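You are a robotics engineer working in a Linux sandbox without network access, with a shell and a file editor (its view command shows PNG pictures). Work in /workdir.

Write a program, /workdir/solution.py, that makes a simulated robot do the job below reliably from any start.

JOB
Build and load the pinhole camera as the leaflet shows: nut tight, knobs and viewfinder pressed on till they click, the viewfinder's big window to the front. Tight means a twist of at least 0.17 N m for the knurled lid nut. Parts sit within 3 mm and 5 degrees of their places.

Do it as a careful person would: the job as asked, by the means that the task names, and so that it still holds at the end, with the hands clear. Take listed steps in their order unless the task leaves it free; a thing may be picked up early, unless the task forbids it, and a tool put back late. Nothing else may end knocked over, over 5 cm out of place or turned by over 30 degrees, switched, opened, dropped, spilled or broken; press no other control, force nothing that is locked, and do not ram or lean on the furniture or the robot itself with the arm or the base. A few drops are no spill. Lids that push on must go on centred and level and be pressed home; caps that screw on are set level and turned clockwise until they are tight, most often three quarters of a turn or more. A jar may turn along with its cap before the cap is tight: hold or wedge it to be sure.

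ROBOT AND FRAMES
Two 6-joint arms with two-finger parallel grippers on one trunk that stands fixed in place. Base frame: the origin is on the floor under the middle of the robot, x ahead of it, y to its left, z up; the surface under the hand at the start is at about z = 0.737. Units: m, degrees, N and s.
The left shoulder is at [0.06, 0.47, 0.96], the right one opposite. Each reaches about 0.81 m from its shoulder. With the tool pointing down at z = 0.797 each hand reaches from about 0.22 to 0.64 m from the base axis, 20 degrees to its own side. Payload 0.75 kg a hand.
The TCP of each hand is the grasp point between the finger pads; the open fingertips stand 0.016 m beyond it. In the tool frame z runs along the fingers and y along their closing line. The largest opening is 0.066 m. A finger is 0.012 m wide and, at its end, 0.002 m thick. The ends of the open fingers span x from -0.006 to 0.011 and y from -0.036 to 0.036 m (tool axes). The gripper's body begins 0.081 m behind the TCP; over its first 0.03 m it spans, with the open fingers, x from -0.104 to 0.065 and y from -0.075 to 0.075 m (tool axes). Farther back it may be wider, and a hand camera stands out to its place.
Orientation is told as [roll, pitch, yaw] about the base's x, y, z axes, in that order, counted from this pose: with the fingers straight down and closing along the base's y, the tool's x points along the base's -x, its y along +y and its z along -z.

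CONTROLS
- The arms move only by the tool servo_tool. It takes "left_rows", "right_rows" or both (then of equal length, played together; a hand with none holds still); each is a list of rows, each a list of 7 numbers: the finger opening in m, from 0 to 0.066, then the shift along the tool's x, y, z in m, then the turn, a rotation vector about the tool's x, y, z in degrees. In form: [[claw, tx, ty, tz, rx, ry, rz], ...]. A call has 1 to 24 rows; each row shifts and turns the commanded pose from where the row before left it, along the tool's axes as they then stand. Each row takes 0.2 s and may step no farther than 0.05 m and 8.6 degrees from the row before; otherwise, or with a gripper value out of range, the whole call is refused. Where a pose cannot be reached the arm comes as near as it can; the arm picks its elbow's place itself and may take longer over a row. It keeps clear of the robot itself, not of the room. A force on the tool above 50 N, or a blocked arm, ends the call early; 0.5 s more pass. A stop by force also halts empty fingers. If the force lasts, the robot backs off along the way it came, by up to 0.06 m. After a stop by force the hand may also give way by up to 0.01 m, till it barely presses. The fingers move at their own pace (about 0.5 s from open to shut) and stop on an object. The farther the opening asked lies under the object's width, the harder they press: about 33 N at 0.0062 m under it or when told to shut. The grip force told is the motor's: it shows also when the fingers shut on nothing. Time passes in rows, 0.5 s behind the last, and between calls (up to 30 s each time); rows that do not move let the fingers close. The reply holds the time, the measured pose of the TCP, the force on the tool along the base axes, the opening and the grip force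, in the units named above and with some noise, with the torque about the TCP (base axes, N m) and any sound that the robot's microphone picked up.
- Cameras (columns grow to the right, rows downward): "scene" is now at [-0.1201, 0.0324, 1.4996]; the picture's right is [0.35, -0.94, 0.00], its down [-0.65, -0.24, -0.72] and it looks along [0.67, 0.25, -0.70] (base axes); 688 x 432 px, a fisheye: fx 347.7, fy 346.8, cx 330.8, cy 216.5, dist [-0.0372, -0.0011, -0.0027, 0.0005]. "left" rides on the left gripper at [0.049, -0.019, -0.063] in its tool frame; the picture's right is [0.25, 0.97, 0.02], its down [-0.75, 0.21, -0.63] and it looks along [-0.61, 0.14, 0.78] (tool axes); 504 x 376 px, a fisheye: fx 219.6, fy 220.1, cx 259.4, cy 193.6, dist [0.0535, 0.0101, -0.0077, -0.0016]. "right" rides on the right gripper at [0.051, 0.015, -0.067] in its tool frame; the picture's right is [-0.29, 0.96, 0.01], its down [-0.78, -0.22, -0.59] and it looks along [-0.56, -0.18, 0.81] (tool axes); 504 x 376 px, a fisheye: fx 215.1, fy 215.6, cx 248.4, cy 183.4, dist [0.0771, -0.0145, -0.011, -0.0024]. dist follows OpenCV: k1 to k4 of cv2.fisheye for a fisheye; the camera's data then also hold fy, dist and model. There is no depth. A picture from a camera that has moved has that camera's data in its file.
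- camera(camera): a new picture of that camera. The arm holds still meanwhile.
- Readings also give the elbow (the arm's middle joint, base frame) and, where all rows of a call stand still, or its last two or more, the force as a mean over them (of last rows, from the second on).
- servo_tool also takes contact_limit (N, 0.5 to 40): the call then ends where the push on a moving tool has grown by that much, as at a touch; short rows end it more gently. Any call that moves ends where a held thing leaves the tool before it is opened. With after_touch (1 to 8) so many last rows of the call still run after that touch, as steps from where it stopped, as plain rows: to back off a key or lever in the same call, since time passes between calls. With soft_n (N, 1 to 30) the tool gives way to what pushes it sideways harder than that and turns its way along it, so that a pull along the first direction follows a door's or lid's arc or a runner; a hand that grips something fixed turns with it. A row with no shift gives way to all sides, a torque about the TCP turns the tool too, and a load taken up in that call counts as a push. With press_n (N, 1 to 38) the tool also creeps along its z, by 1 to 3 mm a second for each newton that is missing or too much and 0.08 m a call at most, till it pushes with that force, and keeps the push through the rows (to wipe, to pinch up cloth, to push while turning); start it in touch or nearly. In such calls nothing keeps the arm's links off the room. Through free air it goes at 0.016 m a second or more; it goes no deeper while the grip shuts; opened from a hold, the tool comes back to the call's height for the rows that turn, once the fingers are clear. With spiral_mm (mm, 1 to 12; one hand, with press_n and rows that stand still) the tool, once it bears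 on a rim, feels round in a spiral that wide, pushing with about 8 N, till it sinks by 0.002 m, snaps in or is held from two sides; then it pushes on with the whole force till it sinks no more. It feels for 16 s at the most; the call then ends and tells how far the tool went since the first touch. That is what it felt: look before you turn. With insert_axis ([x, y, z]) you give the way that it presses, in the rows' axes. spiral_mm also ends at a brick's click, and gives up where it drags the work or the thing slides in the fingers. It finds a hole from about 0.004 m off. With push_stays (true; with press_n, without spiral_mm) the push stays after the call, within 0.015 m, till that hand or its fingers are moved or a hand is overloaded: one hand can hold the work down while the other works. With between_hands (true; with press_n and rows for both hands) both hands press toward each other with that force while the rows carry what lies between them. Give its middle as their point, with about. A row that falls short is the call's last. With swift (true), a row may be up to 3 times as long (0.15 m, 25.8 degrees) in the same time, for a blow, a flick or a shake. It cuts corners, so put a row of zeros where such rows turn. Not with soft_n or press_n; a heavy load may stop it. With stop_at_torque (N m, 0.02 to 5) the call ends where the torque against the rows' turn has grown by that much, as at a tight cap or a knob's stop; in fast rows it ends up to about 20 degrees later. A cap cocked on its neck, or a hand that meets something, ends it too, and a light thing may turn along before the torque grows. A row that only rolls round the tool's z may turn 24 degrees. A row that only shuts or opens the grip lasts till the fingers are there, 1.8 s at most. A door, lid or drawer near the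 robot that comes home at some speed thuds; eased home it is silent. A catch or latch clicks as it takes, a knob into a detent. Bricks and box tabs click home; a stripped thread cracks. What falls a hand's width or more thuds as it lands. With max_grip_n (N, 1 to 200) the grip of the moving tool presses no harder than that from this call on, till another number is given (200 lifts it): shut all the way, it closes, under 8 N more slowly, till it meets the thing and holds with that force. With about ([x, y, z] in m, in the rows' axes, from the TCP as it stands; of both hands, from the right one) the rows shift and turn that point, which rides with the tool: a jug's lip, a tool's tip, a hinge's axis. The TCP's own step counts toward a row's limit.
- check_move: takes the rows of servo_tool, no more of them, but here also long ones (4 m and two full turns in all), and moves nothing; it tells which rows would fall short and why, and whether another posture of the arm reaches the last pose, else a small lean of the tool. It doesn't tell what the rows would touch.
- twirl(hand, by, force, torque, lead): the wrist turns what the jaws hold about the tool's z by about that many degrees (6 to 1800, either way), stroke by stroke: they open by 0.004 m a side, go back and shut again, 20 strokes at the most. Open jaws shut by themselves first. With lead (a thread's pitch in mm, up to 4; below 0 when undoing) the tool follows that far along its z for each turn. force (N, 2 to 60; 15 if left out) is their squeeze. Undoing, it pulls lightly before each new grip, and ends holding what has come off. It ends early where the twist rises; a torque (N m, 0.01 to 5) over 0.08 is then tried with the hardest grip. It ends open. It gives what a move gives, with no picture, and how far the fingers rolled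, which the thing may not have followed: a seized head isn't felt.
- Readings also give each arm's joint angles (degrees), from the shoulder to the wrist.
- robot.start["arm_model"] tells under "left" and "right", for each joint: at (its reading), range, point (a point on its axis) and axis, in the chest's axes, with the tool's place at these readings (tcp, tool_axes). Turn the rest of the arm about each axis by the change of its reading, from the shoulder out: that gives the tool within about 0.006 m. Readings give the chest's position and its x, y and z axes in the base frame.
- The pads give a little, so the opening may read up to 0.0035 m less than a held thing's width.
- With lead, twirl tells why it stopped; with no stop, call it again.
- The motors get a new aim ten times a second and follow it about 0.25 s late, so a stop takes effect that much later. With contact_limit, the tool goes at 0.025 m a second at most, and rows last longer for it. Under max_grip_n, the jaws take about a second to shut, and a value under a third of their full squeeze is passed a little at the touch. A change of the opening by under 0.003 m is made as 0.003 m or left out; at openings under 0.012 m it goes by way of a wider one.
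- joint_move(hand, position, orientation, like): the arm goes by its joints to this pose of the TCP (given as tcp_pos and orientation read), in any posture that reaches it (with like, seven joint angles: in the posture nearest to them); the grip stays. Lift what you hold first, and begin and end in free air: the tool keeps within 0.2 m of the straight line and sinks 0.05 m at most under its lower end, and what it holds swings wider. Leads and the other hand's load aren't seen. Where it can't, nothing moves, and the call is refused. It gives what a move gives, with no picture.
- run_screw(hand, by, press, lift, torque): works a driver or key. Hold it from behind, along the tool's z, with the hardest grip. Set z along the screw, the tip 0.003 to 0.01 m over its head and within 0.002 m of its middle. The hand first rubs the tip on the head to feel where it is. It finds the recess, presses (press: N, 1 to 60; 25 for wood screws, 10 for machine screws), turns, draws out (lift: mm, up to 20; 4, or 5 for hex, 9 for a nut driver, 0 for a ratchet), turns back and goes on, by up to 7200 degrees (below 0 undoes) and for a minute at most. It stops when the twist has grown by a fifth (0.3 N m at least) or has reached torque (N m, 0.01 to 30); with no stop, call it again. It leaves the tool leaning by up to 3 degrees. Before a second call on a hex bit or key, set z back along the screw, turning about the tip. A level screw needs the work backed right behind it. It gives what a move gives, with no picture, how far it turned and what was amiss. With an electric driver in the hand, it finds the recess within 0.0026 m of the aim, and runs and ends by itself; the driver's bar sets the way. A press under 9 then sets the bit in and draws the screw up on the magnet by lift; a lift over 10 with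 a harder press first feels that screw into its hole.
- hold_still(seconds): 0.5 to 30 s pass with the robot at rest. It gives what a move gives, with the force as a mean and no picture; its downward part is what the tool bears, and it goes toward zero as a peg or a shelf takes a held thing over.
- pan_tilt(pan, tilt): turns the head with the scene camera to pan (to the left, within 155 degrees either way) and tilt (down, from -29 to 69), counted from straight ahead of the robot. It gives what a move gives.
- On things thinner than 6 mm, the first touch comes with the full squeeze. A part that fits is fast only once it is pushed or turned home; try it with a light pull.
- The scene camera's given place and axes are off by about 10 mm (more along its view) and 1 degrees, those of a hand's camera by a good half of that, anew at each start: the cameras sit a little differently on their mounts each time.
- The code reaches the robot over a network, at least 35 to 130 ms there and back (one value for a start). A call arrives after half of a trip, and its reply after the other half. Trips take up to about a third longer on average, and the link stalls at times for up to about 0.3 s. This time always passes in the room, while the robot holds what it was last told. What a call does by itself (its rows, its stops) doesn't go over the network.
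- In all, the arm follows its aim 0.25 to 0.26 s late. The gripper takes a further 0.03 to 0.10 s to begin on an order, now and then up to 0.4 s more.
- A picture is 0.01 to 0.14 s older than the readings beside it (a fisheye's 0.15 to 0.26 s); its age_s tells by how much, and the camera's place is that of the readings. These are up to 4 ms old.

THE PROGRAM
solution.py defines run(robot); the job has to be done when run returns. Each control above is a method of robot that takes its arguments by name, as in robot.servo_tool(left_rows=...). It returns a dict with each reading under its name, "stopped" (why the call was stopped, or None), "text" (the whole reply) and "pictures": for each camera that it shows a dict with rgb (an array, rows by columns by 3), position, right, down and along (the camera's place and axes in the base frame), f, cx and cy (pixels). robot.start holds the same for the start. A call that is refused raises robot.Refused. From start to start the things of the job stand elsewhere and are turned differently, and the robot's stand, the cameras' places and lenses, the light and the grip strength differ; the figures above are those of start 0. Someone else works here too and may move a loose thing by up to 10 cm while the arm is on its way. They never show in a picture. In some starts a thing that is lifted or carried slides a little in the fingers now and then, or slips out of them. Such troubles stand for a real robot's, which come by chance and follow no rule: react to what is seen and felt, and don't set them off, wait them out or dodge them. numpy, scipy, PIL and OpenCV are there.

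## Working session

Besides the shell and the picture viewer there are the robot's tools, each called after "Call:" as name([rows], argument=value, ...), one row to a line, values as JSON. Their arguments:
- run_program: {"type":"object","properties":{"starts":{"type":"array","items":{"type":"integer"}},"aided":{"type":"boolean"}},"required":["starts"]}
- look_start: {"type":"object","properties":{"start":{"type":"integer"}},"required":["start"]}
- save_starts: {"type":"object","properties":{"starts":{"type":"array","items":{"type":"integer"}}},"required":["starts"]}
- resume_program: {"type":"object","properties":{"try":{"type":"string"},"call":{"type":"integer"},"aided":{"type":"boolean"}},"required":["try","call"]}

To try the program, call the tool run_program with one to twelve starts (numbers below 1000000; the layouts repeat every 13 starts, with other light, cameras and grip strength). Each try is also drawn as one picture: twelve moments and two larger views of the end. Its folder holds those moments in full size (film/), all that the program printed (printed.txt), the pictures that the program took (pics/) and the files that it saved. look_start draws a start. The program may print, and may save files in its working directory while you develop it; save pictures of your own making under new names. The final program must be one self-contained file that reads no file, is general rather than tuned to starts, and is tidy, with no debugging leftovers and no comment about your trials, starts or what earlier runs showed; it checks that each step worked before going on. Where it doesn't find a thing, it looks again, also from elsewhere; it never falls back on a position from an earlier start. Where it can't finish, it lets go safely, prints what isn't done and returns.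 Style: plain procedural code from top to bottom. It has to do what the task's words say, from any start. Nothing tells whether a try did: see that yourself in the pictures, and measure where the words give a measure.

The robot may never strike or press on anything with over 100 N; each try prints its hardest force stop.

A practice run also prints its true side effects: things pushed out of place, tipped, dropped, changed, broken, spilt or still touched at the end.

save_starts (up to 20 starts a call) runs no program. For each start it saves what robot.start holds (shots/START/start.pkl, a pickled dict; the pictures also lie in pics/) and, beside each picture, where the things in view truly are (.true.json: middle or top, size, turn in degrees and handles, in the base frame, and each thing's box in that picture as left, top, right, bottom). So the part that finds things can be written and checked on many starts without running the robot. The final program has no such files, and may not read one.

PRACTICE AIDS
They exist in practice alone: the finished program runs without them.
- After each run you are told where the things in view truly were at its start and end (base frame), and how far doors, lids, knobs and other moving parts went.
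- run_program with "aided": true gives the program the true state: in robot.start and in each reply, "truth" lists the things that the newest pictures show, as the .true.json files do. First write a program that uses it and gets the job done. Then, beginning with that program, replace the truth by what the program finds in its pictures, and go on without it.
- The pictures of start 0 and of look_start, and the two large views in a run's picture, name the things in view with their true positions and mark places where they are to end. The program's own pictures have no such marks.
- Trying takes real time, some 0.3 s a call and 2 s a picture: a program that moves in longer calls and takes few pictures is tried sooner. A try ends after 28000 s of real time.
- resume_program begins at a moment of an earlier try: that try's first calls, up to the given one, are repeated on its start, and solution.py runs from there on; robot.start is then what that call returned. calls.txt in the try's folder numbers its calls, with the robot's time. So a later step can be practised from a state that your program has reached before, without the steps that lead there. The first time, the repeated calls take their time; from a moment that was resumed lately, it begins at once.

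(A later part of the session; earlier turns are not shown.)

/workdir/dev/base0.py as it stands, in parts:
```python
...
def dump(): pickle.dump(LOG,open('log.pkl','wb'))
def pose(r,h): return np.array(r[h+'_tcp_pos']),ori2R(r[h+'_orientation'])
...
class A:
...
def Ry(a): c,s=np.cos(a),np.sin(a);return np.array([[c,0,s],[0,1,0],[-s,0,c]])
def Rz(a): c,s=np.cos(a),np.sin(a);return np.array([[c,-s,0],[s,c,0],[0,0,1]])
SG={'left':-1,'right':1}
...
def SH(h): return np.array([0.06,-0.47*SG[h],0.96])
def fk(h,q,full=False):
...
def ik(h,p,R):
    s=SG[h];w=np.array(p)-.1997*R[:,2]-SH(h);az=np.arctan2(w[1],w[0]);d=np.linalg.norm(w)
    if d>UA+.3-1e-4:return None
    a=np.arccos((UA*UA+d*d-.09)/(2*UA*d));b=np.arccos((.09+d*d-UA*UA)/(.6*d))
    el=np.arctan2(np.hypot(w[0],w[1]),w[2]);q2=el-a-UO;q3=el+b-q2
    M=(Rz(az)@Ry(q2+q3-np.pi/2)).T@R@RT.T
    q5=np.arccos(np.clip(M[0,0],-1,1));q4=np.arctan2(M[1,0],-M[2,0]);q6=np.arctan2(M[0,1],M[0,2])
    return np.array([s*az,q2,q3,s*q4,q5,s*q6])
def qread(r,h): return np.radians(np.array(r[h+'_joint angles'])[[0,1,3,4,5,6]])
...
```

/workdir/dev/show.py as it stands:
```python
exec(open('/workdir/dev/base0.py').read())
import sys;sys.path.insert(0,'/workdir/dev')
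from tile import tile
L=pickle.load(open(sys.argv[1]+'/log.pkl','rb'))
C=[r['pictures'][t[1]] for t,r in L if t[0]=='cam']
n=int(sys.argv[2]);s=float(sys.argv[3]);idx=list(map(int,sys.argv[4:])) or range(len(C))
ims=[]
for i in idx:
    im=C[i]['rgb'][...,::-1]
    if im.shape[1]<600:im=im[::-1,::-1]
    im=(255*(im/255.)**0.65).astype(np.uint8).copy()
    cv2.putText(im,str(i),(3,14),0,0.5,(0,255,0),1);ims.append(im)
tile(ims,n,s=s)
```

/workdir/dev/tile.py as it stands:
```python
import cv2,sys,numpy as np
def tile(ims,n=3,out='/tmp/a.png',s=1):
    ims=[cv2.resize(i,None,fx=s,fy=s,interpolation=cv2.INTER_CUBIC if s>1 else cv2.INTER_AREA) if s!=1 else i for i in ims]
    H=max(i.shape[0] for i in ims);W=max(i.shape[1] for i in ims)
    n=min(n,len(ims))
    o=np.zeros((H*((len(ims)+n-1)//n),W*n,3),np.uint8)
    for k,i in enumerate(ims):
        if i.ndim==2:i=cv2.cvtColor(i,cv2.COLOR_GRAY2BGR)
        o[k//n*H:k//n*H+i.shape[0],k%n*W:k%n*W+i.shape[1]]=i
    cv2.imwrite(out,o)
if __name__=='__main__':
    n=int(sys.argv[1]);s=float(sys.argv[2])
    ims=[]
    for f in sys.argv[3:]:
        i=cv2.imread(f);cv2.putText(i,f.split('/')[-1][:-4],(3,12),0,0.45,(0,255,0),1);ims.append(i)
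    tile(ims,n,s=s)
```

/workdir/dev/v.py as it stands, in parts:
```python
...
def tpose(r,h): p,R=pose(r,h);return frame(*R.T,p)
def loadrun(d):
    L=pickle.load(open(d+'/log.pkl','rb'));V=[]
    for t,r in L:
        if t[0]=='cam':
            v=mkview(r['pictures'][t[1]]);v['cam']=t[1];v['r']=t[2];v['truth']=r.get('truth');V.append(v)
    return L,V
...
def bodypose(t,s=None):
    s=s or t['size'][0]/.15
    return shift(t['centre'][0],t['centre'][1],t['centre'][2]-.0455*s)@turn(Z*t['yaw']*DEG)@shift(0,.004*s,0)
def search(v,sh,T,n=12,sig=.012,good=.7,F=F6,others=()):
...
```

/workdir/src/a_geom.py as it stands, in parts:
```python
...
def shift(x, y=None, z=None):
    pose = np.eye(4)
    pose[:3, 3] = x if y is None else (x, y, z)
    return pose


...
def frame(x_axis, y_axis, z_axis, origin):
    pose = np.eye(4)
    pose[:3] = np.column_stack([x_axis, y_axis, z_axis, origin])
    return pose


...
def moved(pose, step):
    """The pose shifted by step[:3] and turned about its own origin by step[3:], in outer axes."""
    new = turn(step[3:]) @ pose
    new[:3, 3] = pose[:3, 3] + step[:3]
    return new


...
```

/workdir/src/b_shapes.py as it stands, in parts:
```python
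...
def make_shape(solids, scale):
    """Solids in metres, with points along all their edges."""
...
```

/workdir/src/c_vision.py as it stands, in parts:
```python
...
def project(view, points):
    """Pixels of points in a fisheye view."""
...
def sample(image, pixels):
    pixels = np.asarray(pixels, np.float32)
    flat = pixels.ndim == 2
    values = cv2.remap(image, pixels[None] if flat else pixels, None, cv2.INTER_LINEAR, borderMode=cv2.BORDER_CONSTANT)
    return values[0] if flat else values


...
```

View /tmp/a.png

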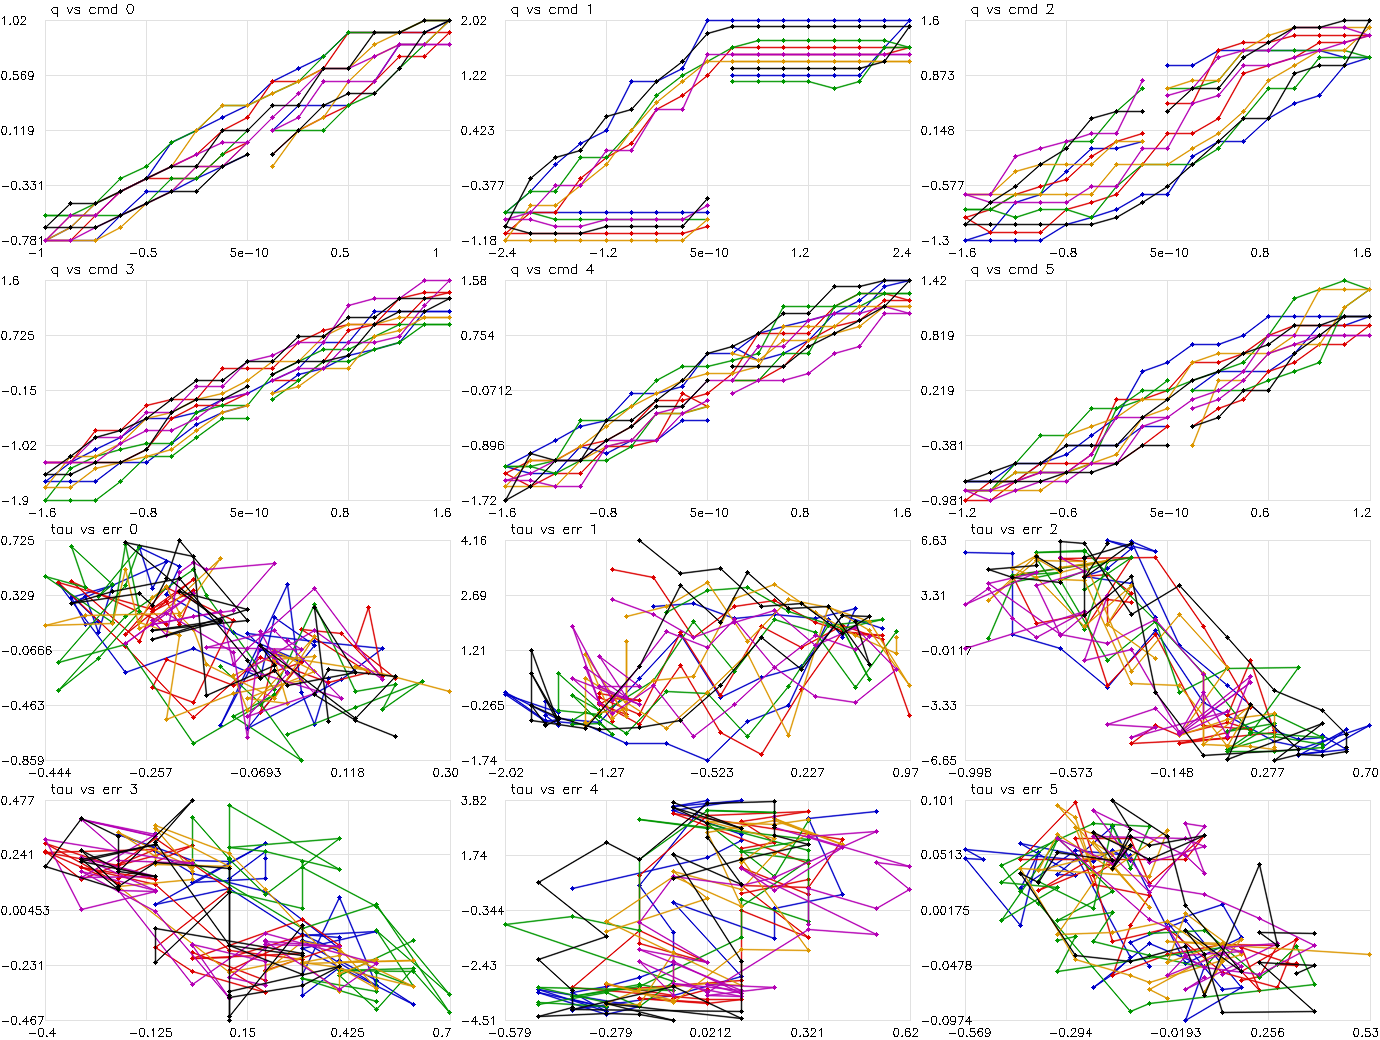

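```bash
cd /workdir; cat >> dev/v.py <<'E'
def qfine(r,h):
    q0=qread(r,h);pm,Rm=pose(r,h);el=np.array(r[h+'_elbow']);off=np.array(r['chest position'])-[0,0,.96];A=np.array(r['chest axes']).T
    ch=lambda p:A@(p-[0,0,.96])+[0,0,.96]+off
    def f(q):
        p,R=fk(h,q);e=SH(h)+Rz(SG[h]*q[0])@Ry(q[1])@[.05955,0,.3]
        return np.r_[(q-q0)/DEG/.03,(ch(p)-pm)/5e-5,Rot.from_matrix(A@R@Rm.T).as_rotvec()/DEG/.03,(ch(e)-el)/5e-5]
    s=least_squares(f,q0);return s.x,s.fun
E
cat > /tmp/t.py <<'E'
exec(open('dev/v.py').read())
np.set_printoptions(precision=2)
L=pickle.load(open(f'runs/007_start1/log.pkl','rb'))
h='left'
for t,r in L:
    if t[0]=='stair' and t[1]==h:
        qc=ik(h,t[2],t[3]);q,res=qfine(r,h);J=fk(h,q,True)[2]
        print(q/DEG,(qc-q)/DEG,round(np.abs(res).max(),1),J[:3,:3].T@r[h+'_force'],r[h+'_ft_torque'])
E
python3 /tmp/t.py
```

```text
[54.02 22.64 82.16 -0.39 77.08 54.15] [-0.02 -0.76 -0.96  0.59  0.14 -0.12] 6.5 [-0.69  1.74  0.21] [0.43, 0.2, -0.02]
[54.01 22.64 81.87 -0.08 77.11 54.16] [ 0.12 -0.46 -0.86  0.48  0.31  0.02] 6.8 [-0.5   3.11  4.39] [-0.17, -0.28, -0.02]
[54.08 22.64 81.48  0.24 77.51 54.16] [ 0.18 -0.16 -0.68  0.36  0.12  0.17] 3.9 [-0.35  3.32  5.12] [-0.28, -0.34, -0.06]
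[54.19 22.64 81.46  0.28 77.53 54.21] [ 0.19  0.14 -0.85  0.52  0.29  0.27] 2.3 [-0.54  2.27  4.54] [0.02, -0.1, -0.05]
[54.34 22.59 80.81  0.51 78.05 54.36] [ 0.17  0.49 -0.41  0.49 -0.03  0.27] 8.5 [-0.34  2.23  6.01] [-0.31, -0.33, -0.03]
[54.54 22.68 80.71  0.59 78.13 54.45] [ 0.09  0.7  -0.51  0.61  0.09  0.33] 2.4 [-0.43  0.24  3.47] [0.21, 0.02, -0.07]
[54.68 23.22 80.47  0.85 78.39 55.04] [ 0.08  0.46 -0.47  0.55  0.03 -0.11] 6.4 [0.17 2.18 6.33] [-0.26, -0.3, -0.08]
[54.91 23.3  80.42  0.87 78.43 55.25] [-0.03  0.68 -0.61  0.73  0.19 -0.17] 5.3 [-0.44  2.26  6.08] [-0.12, -0.21, -0.09]
[54.92 23.31 80.42  0.86 78.42 55.3 ] [-0.16  0.37 -0.42  0.54  0.   -0.37] 4.4 [0.34 2.23 6.34] [-0.26, -0.28, 0.01]
[54.86 23.31 80.4   0.83 78.43 55.23] [-0.23  0.06 -0.2   0.37 -0.21 -0.45] 5.7 [ 0.52 -0.22  1.3 ] [0.39, 0.24, 0.01]
[54.86 23.31 80.44  0.64 78.18 55.15] [-0.35 -0.23 -0.04  0.36 -0.16 -0.52] 6.0 [ 0.21 -1.52 -2.98] [0.29, 0.32, 0.04]
[54.85 23.3  80.44  0.45 78.16 54.77] [-0.47 -0.53  0.16  0.35 -0.34 -0.29] 6.7 [-0.28 -0.37 -1.54] [0.27, 0.32, 0.08]
[54.59 23.26 80.48  0.46 78.11 54.44] [-0.34 -0.79  0.32  0.14 -0.49 -0.11] 5.1 [-0.05  0.1  -1.07] [-0.06, 0.06, 0.08]
[54.43 23.31 80.81  0.32 77.53 54.32] [-0.29 -1.13  0.2   0.08 -0.11 -0.14] 3.8 [ 0.25 -1.47 -5.5 ] [0.31, 0.34, 0.04]
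[54.35 23.28 81.    0.08 77.48 54.26] [-0.34 -1.4   0.2   0.12 -0.25 -0.23] 4.9 [ 0.77 -1.03 -6.48] [0.31, 0.35, 0.08]
[54.24 23.07 81.04 -0.37 77.34 54.16] [-0.35 -1.49  0.36  0.37 -0.31 -0.28] 3.6 [ 0.14 -0.94 -5.71] [0.3, 0.39, 0.01]
[54.25 22.85 81.12 -0.42 77.3  54.17] [-0.5  -1.57  0.48  0.22 -0.47 -0.44] 10.9 [ 0.48 -0.89 -5.95] [0.13, 0.17, 0.03]
[53.96 22.53 81.3  -0.55 77.03 53.95] [-0.33 -1.55  0.5   0.15 -0.41 -0.37] 7.9 [ 0.47 -1.19 -6.31] [0.27, 0.31, 0.07]
[53.96 22.07 81.72 -0.98 76.68 53.95] [-0.46 -1.39  0.29  0.38 -0.26 -0.52] 5.0 [ 0.67 -1.21 -6.56] [0.3, 0.32, 0.0]
[53.69 21.65 82.09 -1.07 76.47 53.67] [-0.31 -1.27  0.12  0.27 -0.25 -0.39] 6.3 [ 0.44 -1.53 -6.61] [0.41, 0.22, 0.03]
[53.66 21.65 82.06 -1.2  76.45 53.67] [-0.4  -1.57  0.35  0.2  -0.43 -0.54] 8.0 [ 0.35 -0.19 -4.62] [0.07, 0.19, 0.03]
[53.31 21.14 82.52 -1.19 75.89 53.3 ] [-0.18 -1.36  0.08 -0.01 -0.06 -0.32] 8.6 [ 0.76 -0.63 -5.16] [0.09, 0.22, 0.07]
[53.25 21.14 82.53 -1.38 75.84 53.04] [-0.24 -1.66  0.27 -0.02 -0.22 -0.21] 8.7 [ 0.43  0.49 -4.  ] [0.03, 0.11, 0.02]
[53.27 20.86 82.48 -1.91 75.82 53.06] [-0.39 -1.68  0.52  0.31 -0.4  -0.38] 6.8 [-0.15 -0.69 -5.54] [0.17, 0.23, 0.0]
[53.26 20.84 82.51 -1.91 75.83 53.06] [-0.26 -1.36  0.29  0.51 -0.21 -0.23] 7.7 [-0.01 -0.91 -5.36] [0.24, 0.33, 0.01]
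[53.29 20.83 82.53 -1.9  75.79 53.23] [-0.16 -1.05  0.07  0.7   0.04 -0.25] 8.3 [-0.77  0.53 -1.31] [-0.06, -0.15, -0.03]
[53.34 20.82 82.54 -1.56 75.97 53.21] [-0.09 -0.75 -0.14  0.56  0.05 -0.08] 8.7 [-0.51  2.4   2.15] [-0.3, -0.31, -0.05]
[53.38 20.82 82.52 -1.21 75.96 53.19] [-0.   -0.44 -0.32  0.41  0.26  0.09] 8.9 [-0.44  0.65 -0.6 ] [0.01, -0.06, -0.05]
[53.56 20.72 82.64 -1.28 76.06 53.34] [-0.06 -0.05 -0.64  0.68  0.36  0.1 ] 12.4 [-0.59  2.43  4.61] [-0.3, -0.27, -0.04]
[53.62 20.73 82.23 -0.89 76.57 53.91] [ 0.01  0.25 -0.43  0.49  0.05 -0.33] 12.1 [-0.92  2.13  5.76] [-0.31, -0.31, -0.06]
[53.79 20.82 81.99 -0.62 76.68 54.02] [-0.04  0.46 -0.39  0.42  0.14 -0.29] 7.1 [-0.47  0.12  1.15] [0.12, -0.01, -0.02]
[53.98 20.75 82.08 -0.69 76.73 54.22] [-0.1   0.83 -0.67  0.69  0.29 -0.34] 10.8 [-0.22  2.13  5.92] [-0.31, -0.3, -0.03]
```

```bash
cd /workdir; cat > /tmp/t2.py <<'E'
exec(open('dev/v.py').read())
out={}
for s in (0,1,12):
    L,V=loadrun(f'runs/007_start{s}');t=L[0][1]['truth'][0]
    sc={0:1.066,1:1.004,12:1.04}[s]
    sh=make_shape(SOLIDS['body'],sc);T=bodypose(t,sc)
    for h in HANDS:
        D=[]
        for v in [v for v in V if v['cam']==h][4:]:
            f=search(v,sh,T,n=25,good=.68)
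            q=qfine(v['r'],h)[0]
            D.append(dict(q=q,f=f,cam=v['pose'],tool=tpose(v['r'],h),T=T,r=v['r']))
        print(s,h,[round(d['f']['share'],2) for d in D])
        M=np.array([gap(np.eye(4),inv(d['tool'])@d['cam']) for d in D]);print(M.mean(0)*[1e3,1e3,1e3,57.3,57.3,57.3],M.std(0)*[1e3,1e3,1e3,57.3,57.3,57.3])
        out[s,h]=D
pickle.dump(out,open('/tmp/kin.pkl','wb'))
E
python3 /tmp/t2.py
```

```text
0 left [0.9, 0.89, 0.88, 0.82, 0.84, 0.81, 0.88, 0.87, 0.86, 0.82, 0.84, 0.78, 0.91, 0.88, 0.86, 0.88]
[ 49.121 -19.366 -62.912 -32.366 -26.596  72.075] [0.186 0.133 0.118 0.056 0.038 0.028]
0 right [0.9, 0.9, 0.85, 0.85, 0.88, 0.79, 0.68, 0.79, 0.84, 0.91, 0.78, 0.74, 0.88, 0.87, 0.89, 0.76]
[ 51.757  15.53  -68.047 -24.195 -33.918 102.454] [0.188 0.119 0.186 0.048 0.045 0.036]
1 left [0.87, 0.79, 0.88, 0.87, 0.81, 0.88, 0.84, 0.84, 0.8, 0.81, 0.86, 0.79, 0.84, 0.81, 0.84, 0.79]
[ 47.632 -12.248 -64.828 -28.325 -26.897  68.294] [0.177 0.154 0.173 0.052 0.053 0.04 ]
1 right [0.79, 0.76, 0.77, 0.79, 0.77, 0.77, 0.73, 0.81, 0.8, 0.77, 0.77, 0.81, 0.75, 0.76, 0.76, 0.79]
[ 51.973   8.848 -65.692 -30.931 -36.303 105.125] [0.139 0.168 0.167 0.057 0.083 0.044]
12 left [0.9, 0.86, 0.85, 0.86, 0.91, 0.78, 0.81, 0.89, 0.9, 0.91, 0.83, 0.82, 0.9, 0.87, 0.74, 0.92]
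[ 48.68   -6.721 -62.612 -33.538 -25.91   76.392] [0.162 0.134 0.194 0.041 0.03  0.04 ]
12 right [0.86, 0.83, 0.85, 0.87, 0.9, 0.83, 0.88, 0.86, 0.87, 0.75, 0.9, 0.8, 0.85, 0.86, 0.87, 0.88]
[ 47.283   8.085 -63.574 -27.076 -39.178 101.988] [0.141 0.144 0.101 0.047 0.037 0.029]
```

```bash
cd /workdir; cat > /tmp/t2.py <<'E'
exec(open('dev/v.py').read())
np.set_printoptions(precision=2)
out=pickle.load(open('/tmp/kin.pkl','rb'))
def FK(h,q): p,R=fk(h,q);return frame(*R.T,p)
def grav(h,q):
    p,R,J=fk(h,q,True);w=p-.1997*R[:,2];e=SH(h)+Rz(SG[h]*q[0])@Ry(q[1])@[.05955,0,.3]
    pts=[(SH(h)*.3+e*.7,.8,2),((e+w)/2,.8,3),(w+.09*R[:,2],.9,6)];O=[SH(h),SH(h),e,w,w,w]
    return np.array([sum(J[3:,j]@np.cross(c-O[j],[0,0,-9.81*m]) for c,m,n in pts if j<n) for j in range(6)])
for (s,h),D in out.items():
    L=pickle.load(open(f'runs/007_start{s}/log.pkl','rb'))
    mount=moved(inv(D[0]['tool'])@D[0]['cam'],np.mean([gap(inv(D[0]['tool'])@D[0]['cam'],inv(d['tool'])@d['cam']) for d in D],0))
    for i,d in enumerate(D):
        d['true']=d['T']@inv(d['f']['pose'])@d['cam'];d['g']=grav(h,d['q']);d['dir']=np.sign(d['q']-D[i-1]['q'])*(i>0)
    for name,use in (('off',(0,0,0)),('sag',(1,0,0)),('sag+sg',(1,1,0)),('sag+sg+dir',(1,1,1))):
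        def res(x,raw=False):
            o=[]
            for d in D:
                q=d['q']+x[:6]+use[0]*x[12:18]*d['g']+use[1]*x[18:24]*np.tanh(d['g']/.03)+use[2]*x[24:30]*d['dir']
                C=FK(h,q)@moved(mount,x[6:12])
                B=C@inv(d['cam'])@d['f']['pose']@shift(0,0,.07)
                g=gap(moved(d['T'],np.r_[x[30:33],0,0,x[33]])@shift(0,0,.07),B);o.append(g*[1e3,1e3,1e3,57.3,57.3,57.3])
            if raw:return np.array(o)
            return np.r_[(np.array(o)/[.4,.4,.4,.15,.15,.15]).ravel(),x[:6]/.05,x[6:9]/.005,x[9:12]/.01,x[12:18]/.03,x[18:30]/.02,x[30:33]/.0005,x[33]/.005]
        x=least_squares(res,np.zeros(34)).x
        print(s,h,name,'rms',res(x,1).std(0))
        if name.startswith('sag+sg+'):print('    off',x[:6]/DEG,'mnt',x[6:9]*1e3,x[9:12]/DEG,'\n    sag',x[12:18]/DEG,'sg',x[18:24]/DEG,'dir',x[24:30]/DEG)
E
python3 /tmp/t2.py
```

```text
0 left off rms [0.22 0.17 0.2  0.15 0.14 0.06]
0 left sag rms [0.23 0.2  0.15 0.13 0.11 0.05]
0 left sag+sg rms [0.25 0.17 0.16 0.12 0.11 0.05]
0 left sag+sg+dir rms [0.23 0.18 0.15 0.12 0.1  0.05]
    off [-0.63 -0.21  0.58  2.02 -0.68  3.21] mnt [-13.89   1.77  15.63] [-0.12 -0.68 -0.09] 
    sag [ 0.    0.02 -0.03 -0.44 -0.14  0.  ] sg [ 0.   -0.03  0.09  0.01 -0.07 -0.  ] dir [ 0.    0.    0.01 -0.02 -0.    0.03]
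0 right off rms [0.19 0.15 0.26 0.14 0.16 0.05]
0 right sag rms [0.18 0.16 0.26 0.12 0.15 0.05]
0 right sag+sg rms [0.19 0.16 0.26 0.12 0.15 0.06]
0 right sag+sg+dir rms [0.18 0.21 0.18 0.12 0.14 0.06]
    off [-2.25 -0.44  0.7   4.6   1.64 -2.56] mnt [  1.56   3.2  -12.59] [-0.11 -0.33 -0.13] 
    sag [ 0.    0.03 -0.13 -0.19 -0.18 -0.  ] sg [ 0.   -0.07  0.11 -0.01  0.12  0.  ] dir [-0.    0.01  0.04  0.01  0.02 -0.03]
1 left off rms [0.28 0.35 0.47 0.17 0.14 0.1 ]
1 left sag rms [0.41 0.21 0.4  0.16 0.14 0.1 ]
1 left sag+sg rms [0.4  0.21 0.39 0.16 0.13 0.1 ]
1 left sag+sg+dir rms [0.34 0.22 0.34 0.15 0.13 0.11]
    off [ 1.58 -0.25  2.98 -3.36 -1.32 -3.23] mnt [-14.81   2.59  10.  ] [-0.75  0.09  0.14] 
    sag [ 0.    0.05 -0.93  0.46  0.97 -0.  ] sg [ 0.   -0.04  0.48 -0.04 -0.08 -0.  ] dir [ 0.05 -0.06 -0.1   0.08 -0.04  0.01]
1 right off rms [0.22 0.29 0.36 0.17 0.19 0.07]
1 right sag rms [0.26 0.27 0.32 0.15 0.18 0.09]
1 right sag+sg rms [0.28 0.19 0.33 0.15 0.17 0.09]
1 right sag+sg+dir rms [0.29 0.21 0.28 0.14 0.16 0.08]
    off [-0.02 -0.17 -0.24  0.7  -1.25  2.73] mnt [-9.82  0.23 -0.51] [ 0.21 -0.26  0.09] 
    sag [-0.   -0.01  0.16 -0.09 -1.02 -0.  ] sg [ 0.   -0.03 -0.04  0.    0.4   0.  ] dir [ 0.01 -0.06 -0.04  0.03 -0.04 -0.04]
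12 left off rms [0.22 0.32 0.39 0.26 0.24 0.07]
12 left sag rms [0.2  0.36 0.3  0.26 0.14 0.07]
12 left sag+sg rms [0.17 0.37 0.31 0.26 0.13 0.07]
12 left sag+sg+dir rms [0.14 0.38 0.31 0.25 0.13 0.06]
    off [-1.92  0.92 -0.    3.34  3.35 -2.22] mnt [ 1.25 -0.9   5.19] [ 0.29 -0.06  0.1 ] 
    sag [-0.   -0.01 -0.3  -1.41 -0.12 -0.  ] sg [-0.    0.15 -0.    0.09  0.54  0.  ] dir [-0.01  0.02  0.04 -0.02 -0.02 -0.01]
12 right off rms [0.19 0.21 0.29 0.1  0.11 0.07]
12 right sag rms [0.18 0.22 0.29 0.1  0.11 0.07]
12 right sag+sg rms [0.17 0.22 0.28 0.1  0.11 0.07]
12 right sag+sg+dir rms [0.16 0.22 0.28 0.09 0.11 0.07]
    off [-0.54 -0.01  0.07  1.3   0.52 -1.24] mnt [ 7.94  2.3  -0.91] [-0.14 -0.38 -0.06] 
    sag [-0.   -0.   -0.04  0.11 -0.05  0.  ] sg [ 0.   -0.    0.01 -0.05  0.04  0.  ] dir [-0.    0.02  0.02 -0.05  0.    0.02]
```

```bash
cd /workdir; python3 dev/show.py runs/007_start1 4 1 0 1 2 3 20 21 22 23; cp /tmp/a.png /tmp/b.png;  python3 dev/show.py runs/007_start12 4 1 0 3 20 23; python3 -c "
import cv2,numpy as np
cv2.imwrite('/tmp/a.png',np.vstack([cv2.imread('/tmp/b.png'),cv2.imread('/tmp/a.png')]))"
```

```text
(no output)
```

View /tmp/a.png

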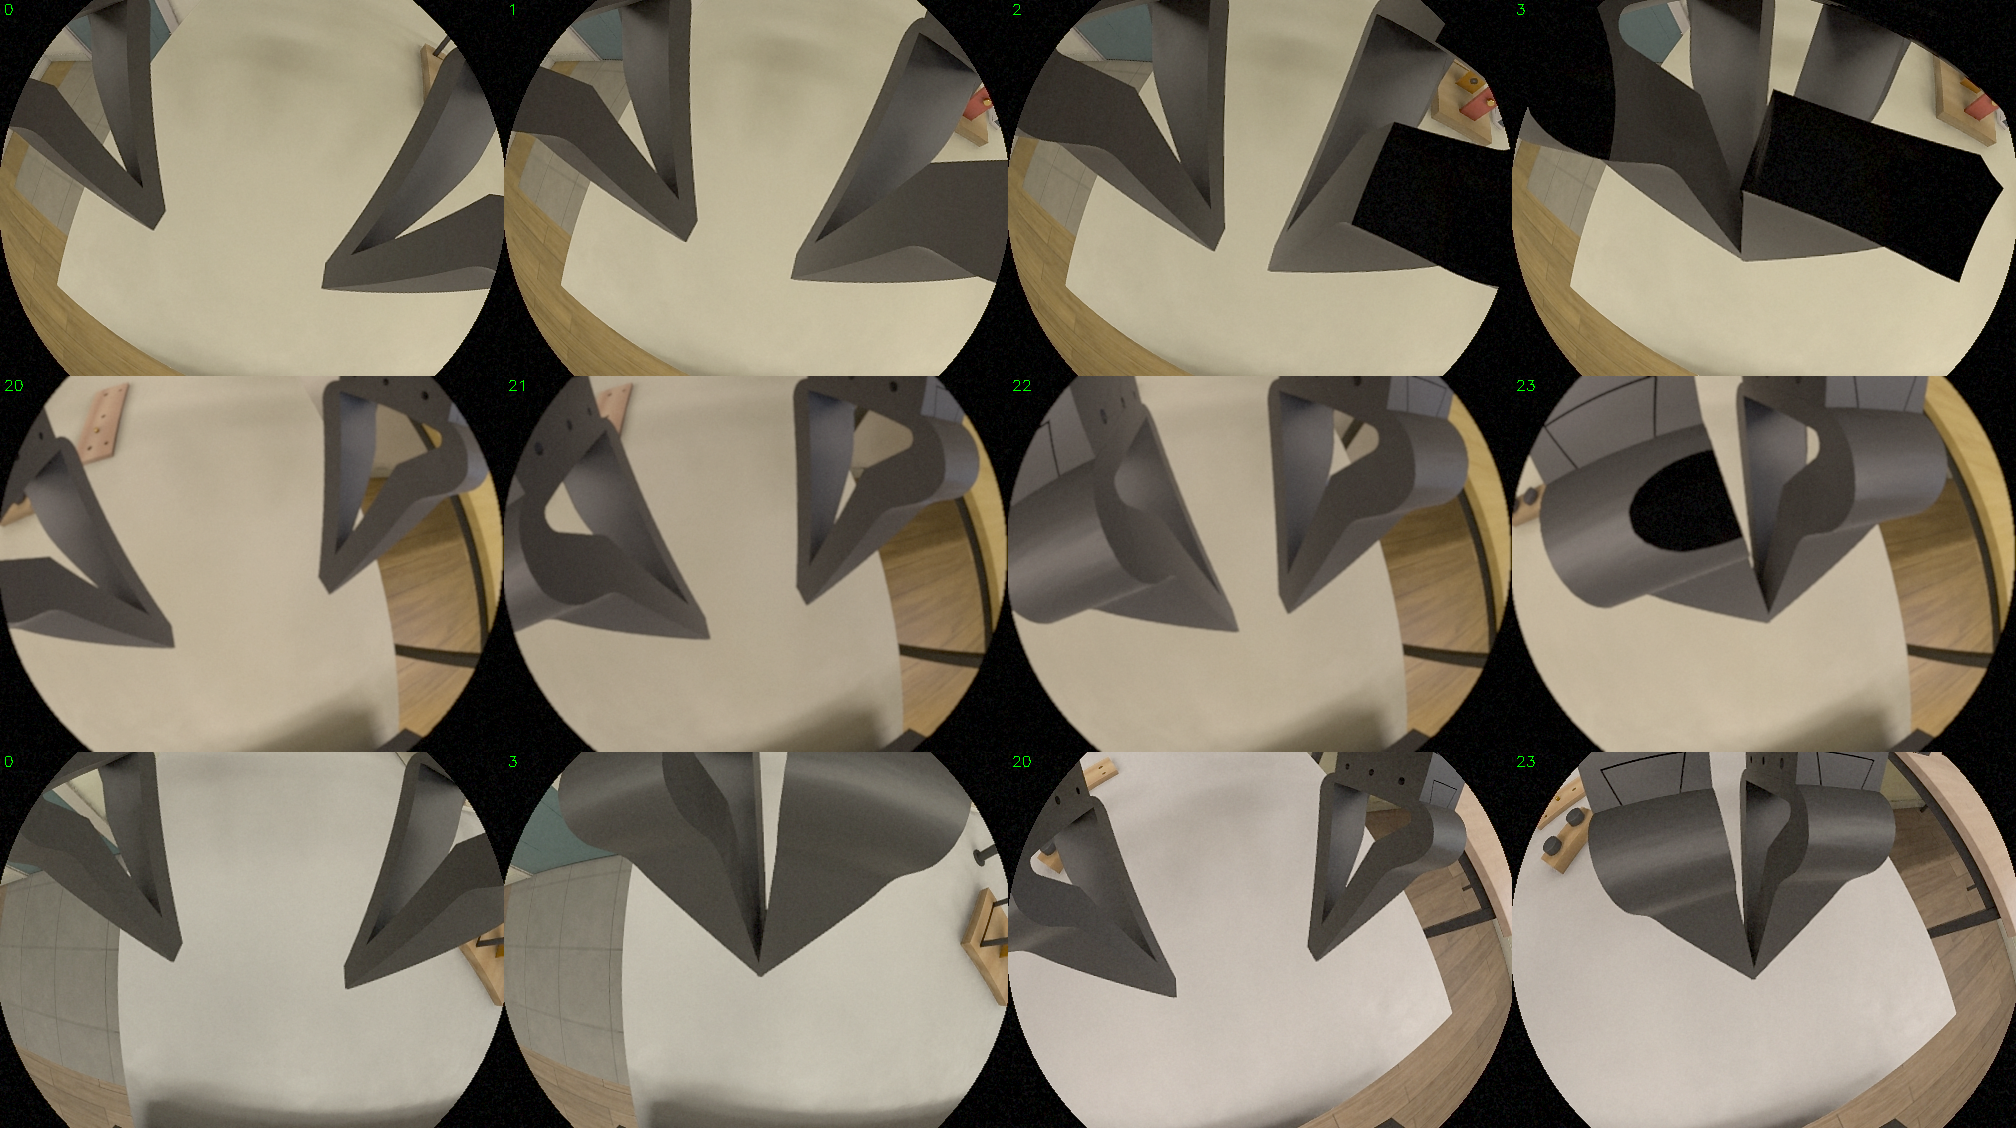

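```bash
cd /workdir; cat > /tmp/t2.py <<'E'
exec(open('dev/v.py').read())
np.set_printoptions(precision=2)
out=pickle.load(open('/tmp/kin.pkl','rb'))
def FK(h,q): p,R=fk(h,q);return frame(*R.T,p)
M={}
for (s,h),D in out.items():
    mount=moved(inv(D[0]['tool'])@D[0]['cam'],np.mean([gap(inv(D[0]['tool'])@D[0]['cam'],inv(d['tool'])@d['cam']) for d in D],0))
    def res(x):
        o=[]
        for d in D:
            C=FK(h,d['q']+x[:6])@moved(mount,x[6:12]);rel=inv(d['cam'])@d['f']['pose']@shift(0,0,.07);rel[:3,3]*=1+x[16]
            o.append(gap(moved(d['T'],np.r_[x[12:15],0,0,x[15]])@shift(0,0,.07),C@rel)*[1e3,1e3,1e3,57.3,57.3,57.3])
        return np.r_[(np.array(o)/[.3,.3,.3,.15,.15,.08]).ravel(),x[:6]/.05,x[6:9]/[.01,.004,.01],x[9:12]/.007,x[12:15]/.0005,x[15]/.005,x[16]/.002]
    x=least_squares(res,np.zeros(17)).x
    M[s,h]=moved(mount,x[6:12]);print(s,h,x[:6]/DEG,M[s,h][:3,3]*1e3,mount[:3,:3].T@x[6:9]*1e3,x[9:12]/DEG,x[16]*100)
pickle.dump(M,open('/tmp/mount.pkl','wb'))
# space carving of one finger (y measured from its inner face)
g=np.stack(np.meshgrid(np.arange(-35,45,.5),np.arange(-4,50,.5),np.arange(-85,20,.5),indexing='ij'),-1).astype(np.float32)*1e-3
vote=np.zeros(g.shape[:3],np.int8)
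for s in (0,1,12):
    L,V=loadrun(f'runs/007_start{s}')
    for h in HANDS:
        VV=[v for v in V if v['cam']==h]
        for k,v in enumerate(VV[:3]):
            if k and (s,h) in((0,'left'),(1,'left')):continue
            b=v['image'][...,0]>.5
            if k==0:
                for u in VV[4:]:b|=u['image'][...,0]>.55
            vv={**v,'pose':M[s,h]};w=v['r'][h+'_grip_width']
            for sg in(1,-1):
                for i in range(len(g)):
                    vote[i]+=sample(b.astype(np.float32),project(vv,(g[i]+[0,w/2,0])*[1,sg,1]))>.5
occ=vote<3
def im(a):return cv2.resize((a*255).astype(np.uint8),None,fx=2,fy=2,interpolation=cv2.INTER_NEAREST)
tile([im(1-np.minimum(vote[i].T,6)/6) for i in(50,70,76,90,110)]+[im(1-np.minimum(vote[:,j].T,6)/6) for j in(10,14,28,48,68)],5)
for z in(16,15,14,12,8,4,0,-5,-10,-15,-20,-25,-30):
    o=occ[:,:,int((z+85)*2)];P=g[:,:,0][o]*1e3
    if len(P):print(z,P[:,0].min(),P[:,0].max(),P[:,1].min(),P[:,1].max())
E
python3 /tmp/t2.py; cp /tmp/a.png /tmp/b.png;  python3 dev/show.py runs/007_start0 4 0.79365 0 1 2 3; python3 -c "
import cv2,numpy as np
cv2.imwrite('/tmp/a.png',np.vstack([cv2.imread('/tmp/b.png'),cv2.imread('/tmp/a.png')]))"
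```

```text
0 left [-0.64  0.01  0.36  2.04 -0.64  3.22] [ 35.16 -17.5  -46.25] [-1.33  0.36 21.77] [-0.09 -0.65 -0.07] -0.10888131266197454
0 right [-2.24 -0.36  0.41  4.57  1.71 -2.54] [ 53.19  18.76 -79.92] [  2.53   5.16 -10.98] [-0.11 -0.32 -0.08] -0.13395229830685385
1 left [ 1.49  0.47 -0.25 -3.21 -1.35 -3.46] [ 32.78  -9.72 -55.87] [-1.31  6.61 16.18] [-0.74  0.06  0.06] -0.05822277459757053
1 right [ 0.05 -0.3   0.16  0.56 -0.91  3.05] [ 41.86   9.02 -65.48] [3.45 6.91 6.53] [ 0.18 -0.23  0.06] -0.22558787314814152
12 left [-1.95  0.33 -0.47  3.36  3.8  -2.36] [ 49.77  -7.62 -54.55] [-0.87 -6.04  5.46] [0.33 0.03 0.05] -0.17860016128551157
12 right [-0.5  -0.03 -0.1   1.25  0.56 -1.17] [ 55.28  10.49 -64.81] [-0.16 -5.47 -6.42] [-0.15 -0.4  -0.04] -0.0011167077178649266
16 -35.0 7.5000005 1.0 49.500004
15 -35.0 8.0 1.0 49.500004
14 -35.0 8.0 1.0 49.500004
12 -35.0 9.000001 1.0 49.500004
8 -35.0 10.000001 1.0 49.500004
4 -35.0 11.500001 0.5 49.500004
0 -35.0 12.5 0.5 49.500004
-5 -35.0 14.0 0.5 49.500004
-10 -35.0 15.000001 0.5 49.500004
-15 -35.0 16.5 0.5 49.500004
-20 -35.0 18.000002 0.5 49.500004
-25 -35.0 19.5 0.5 49.500004
-30 -35.0 20.5 0.5 49.500004
```

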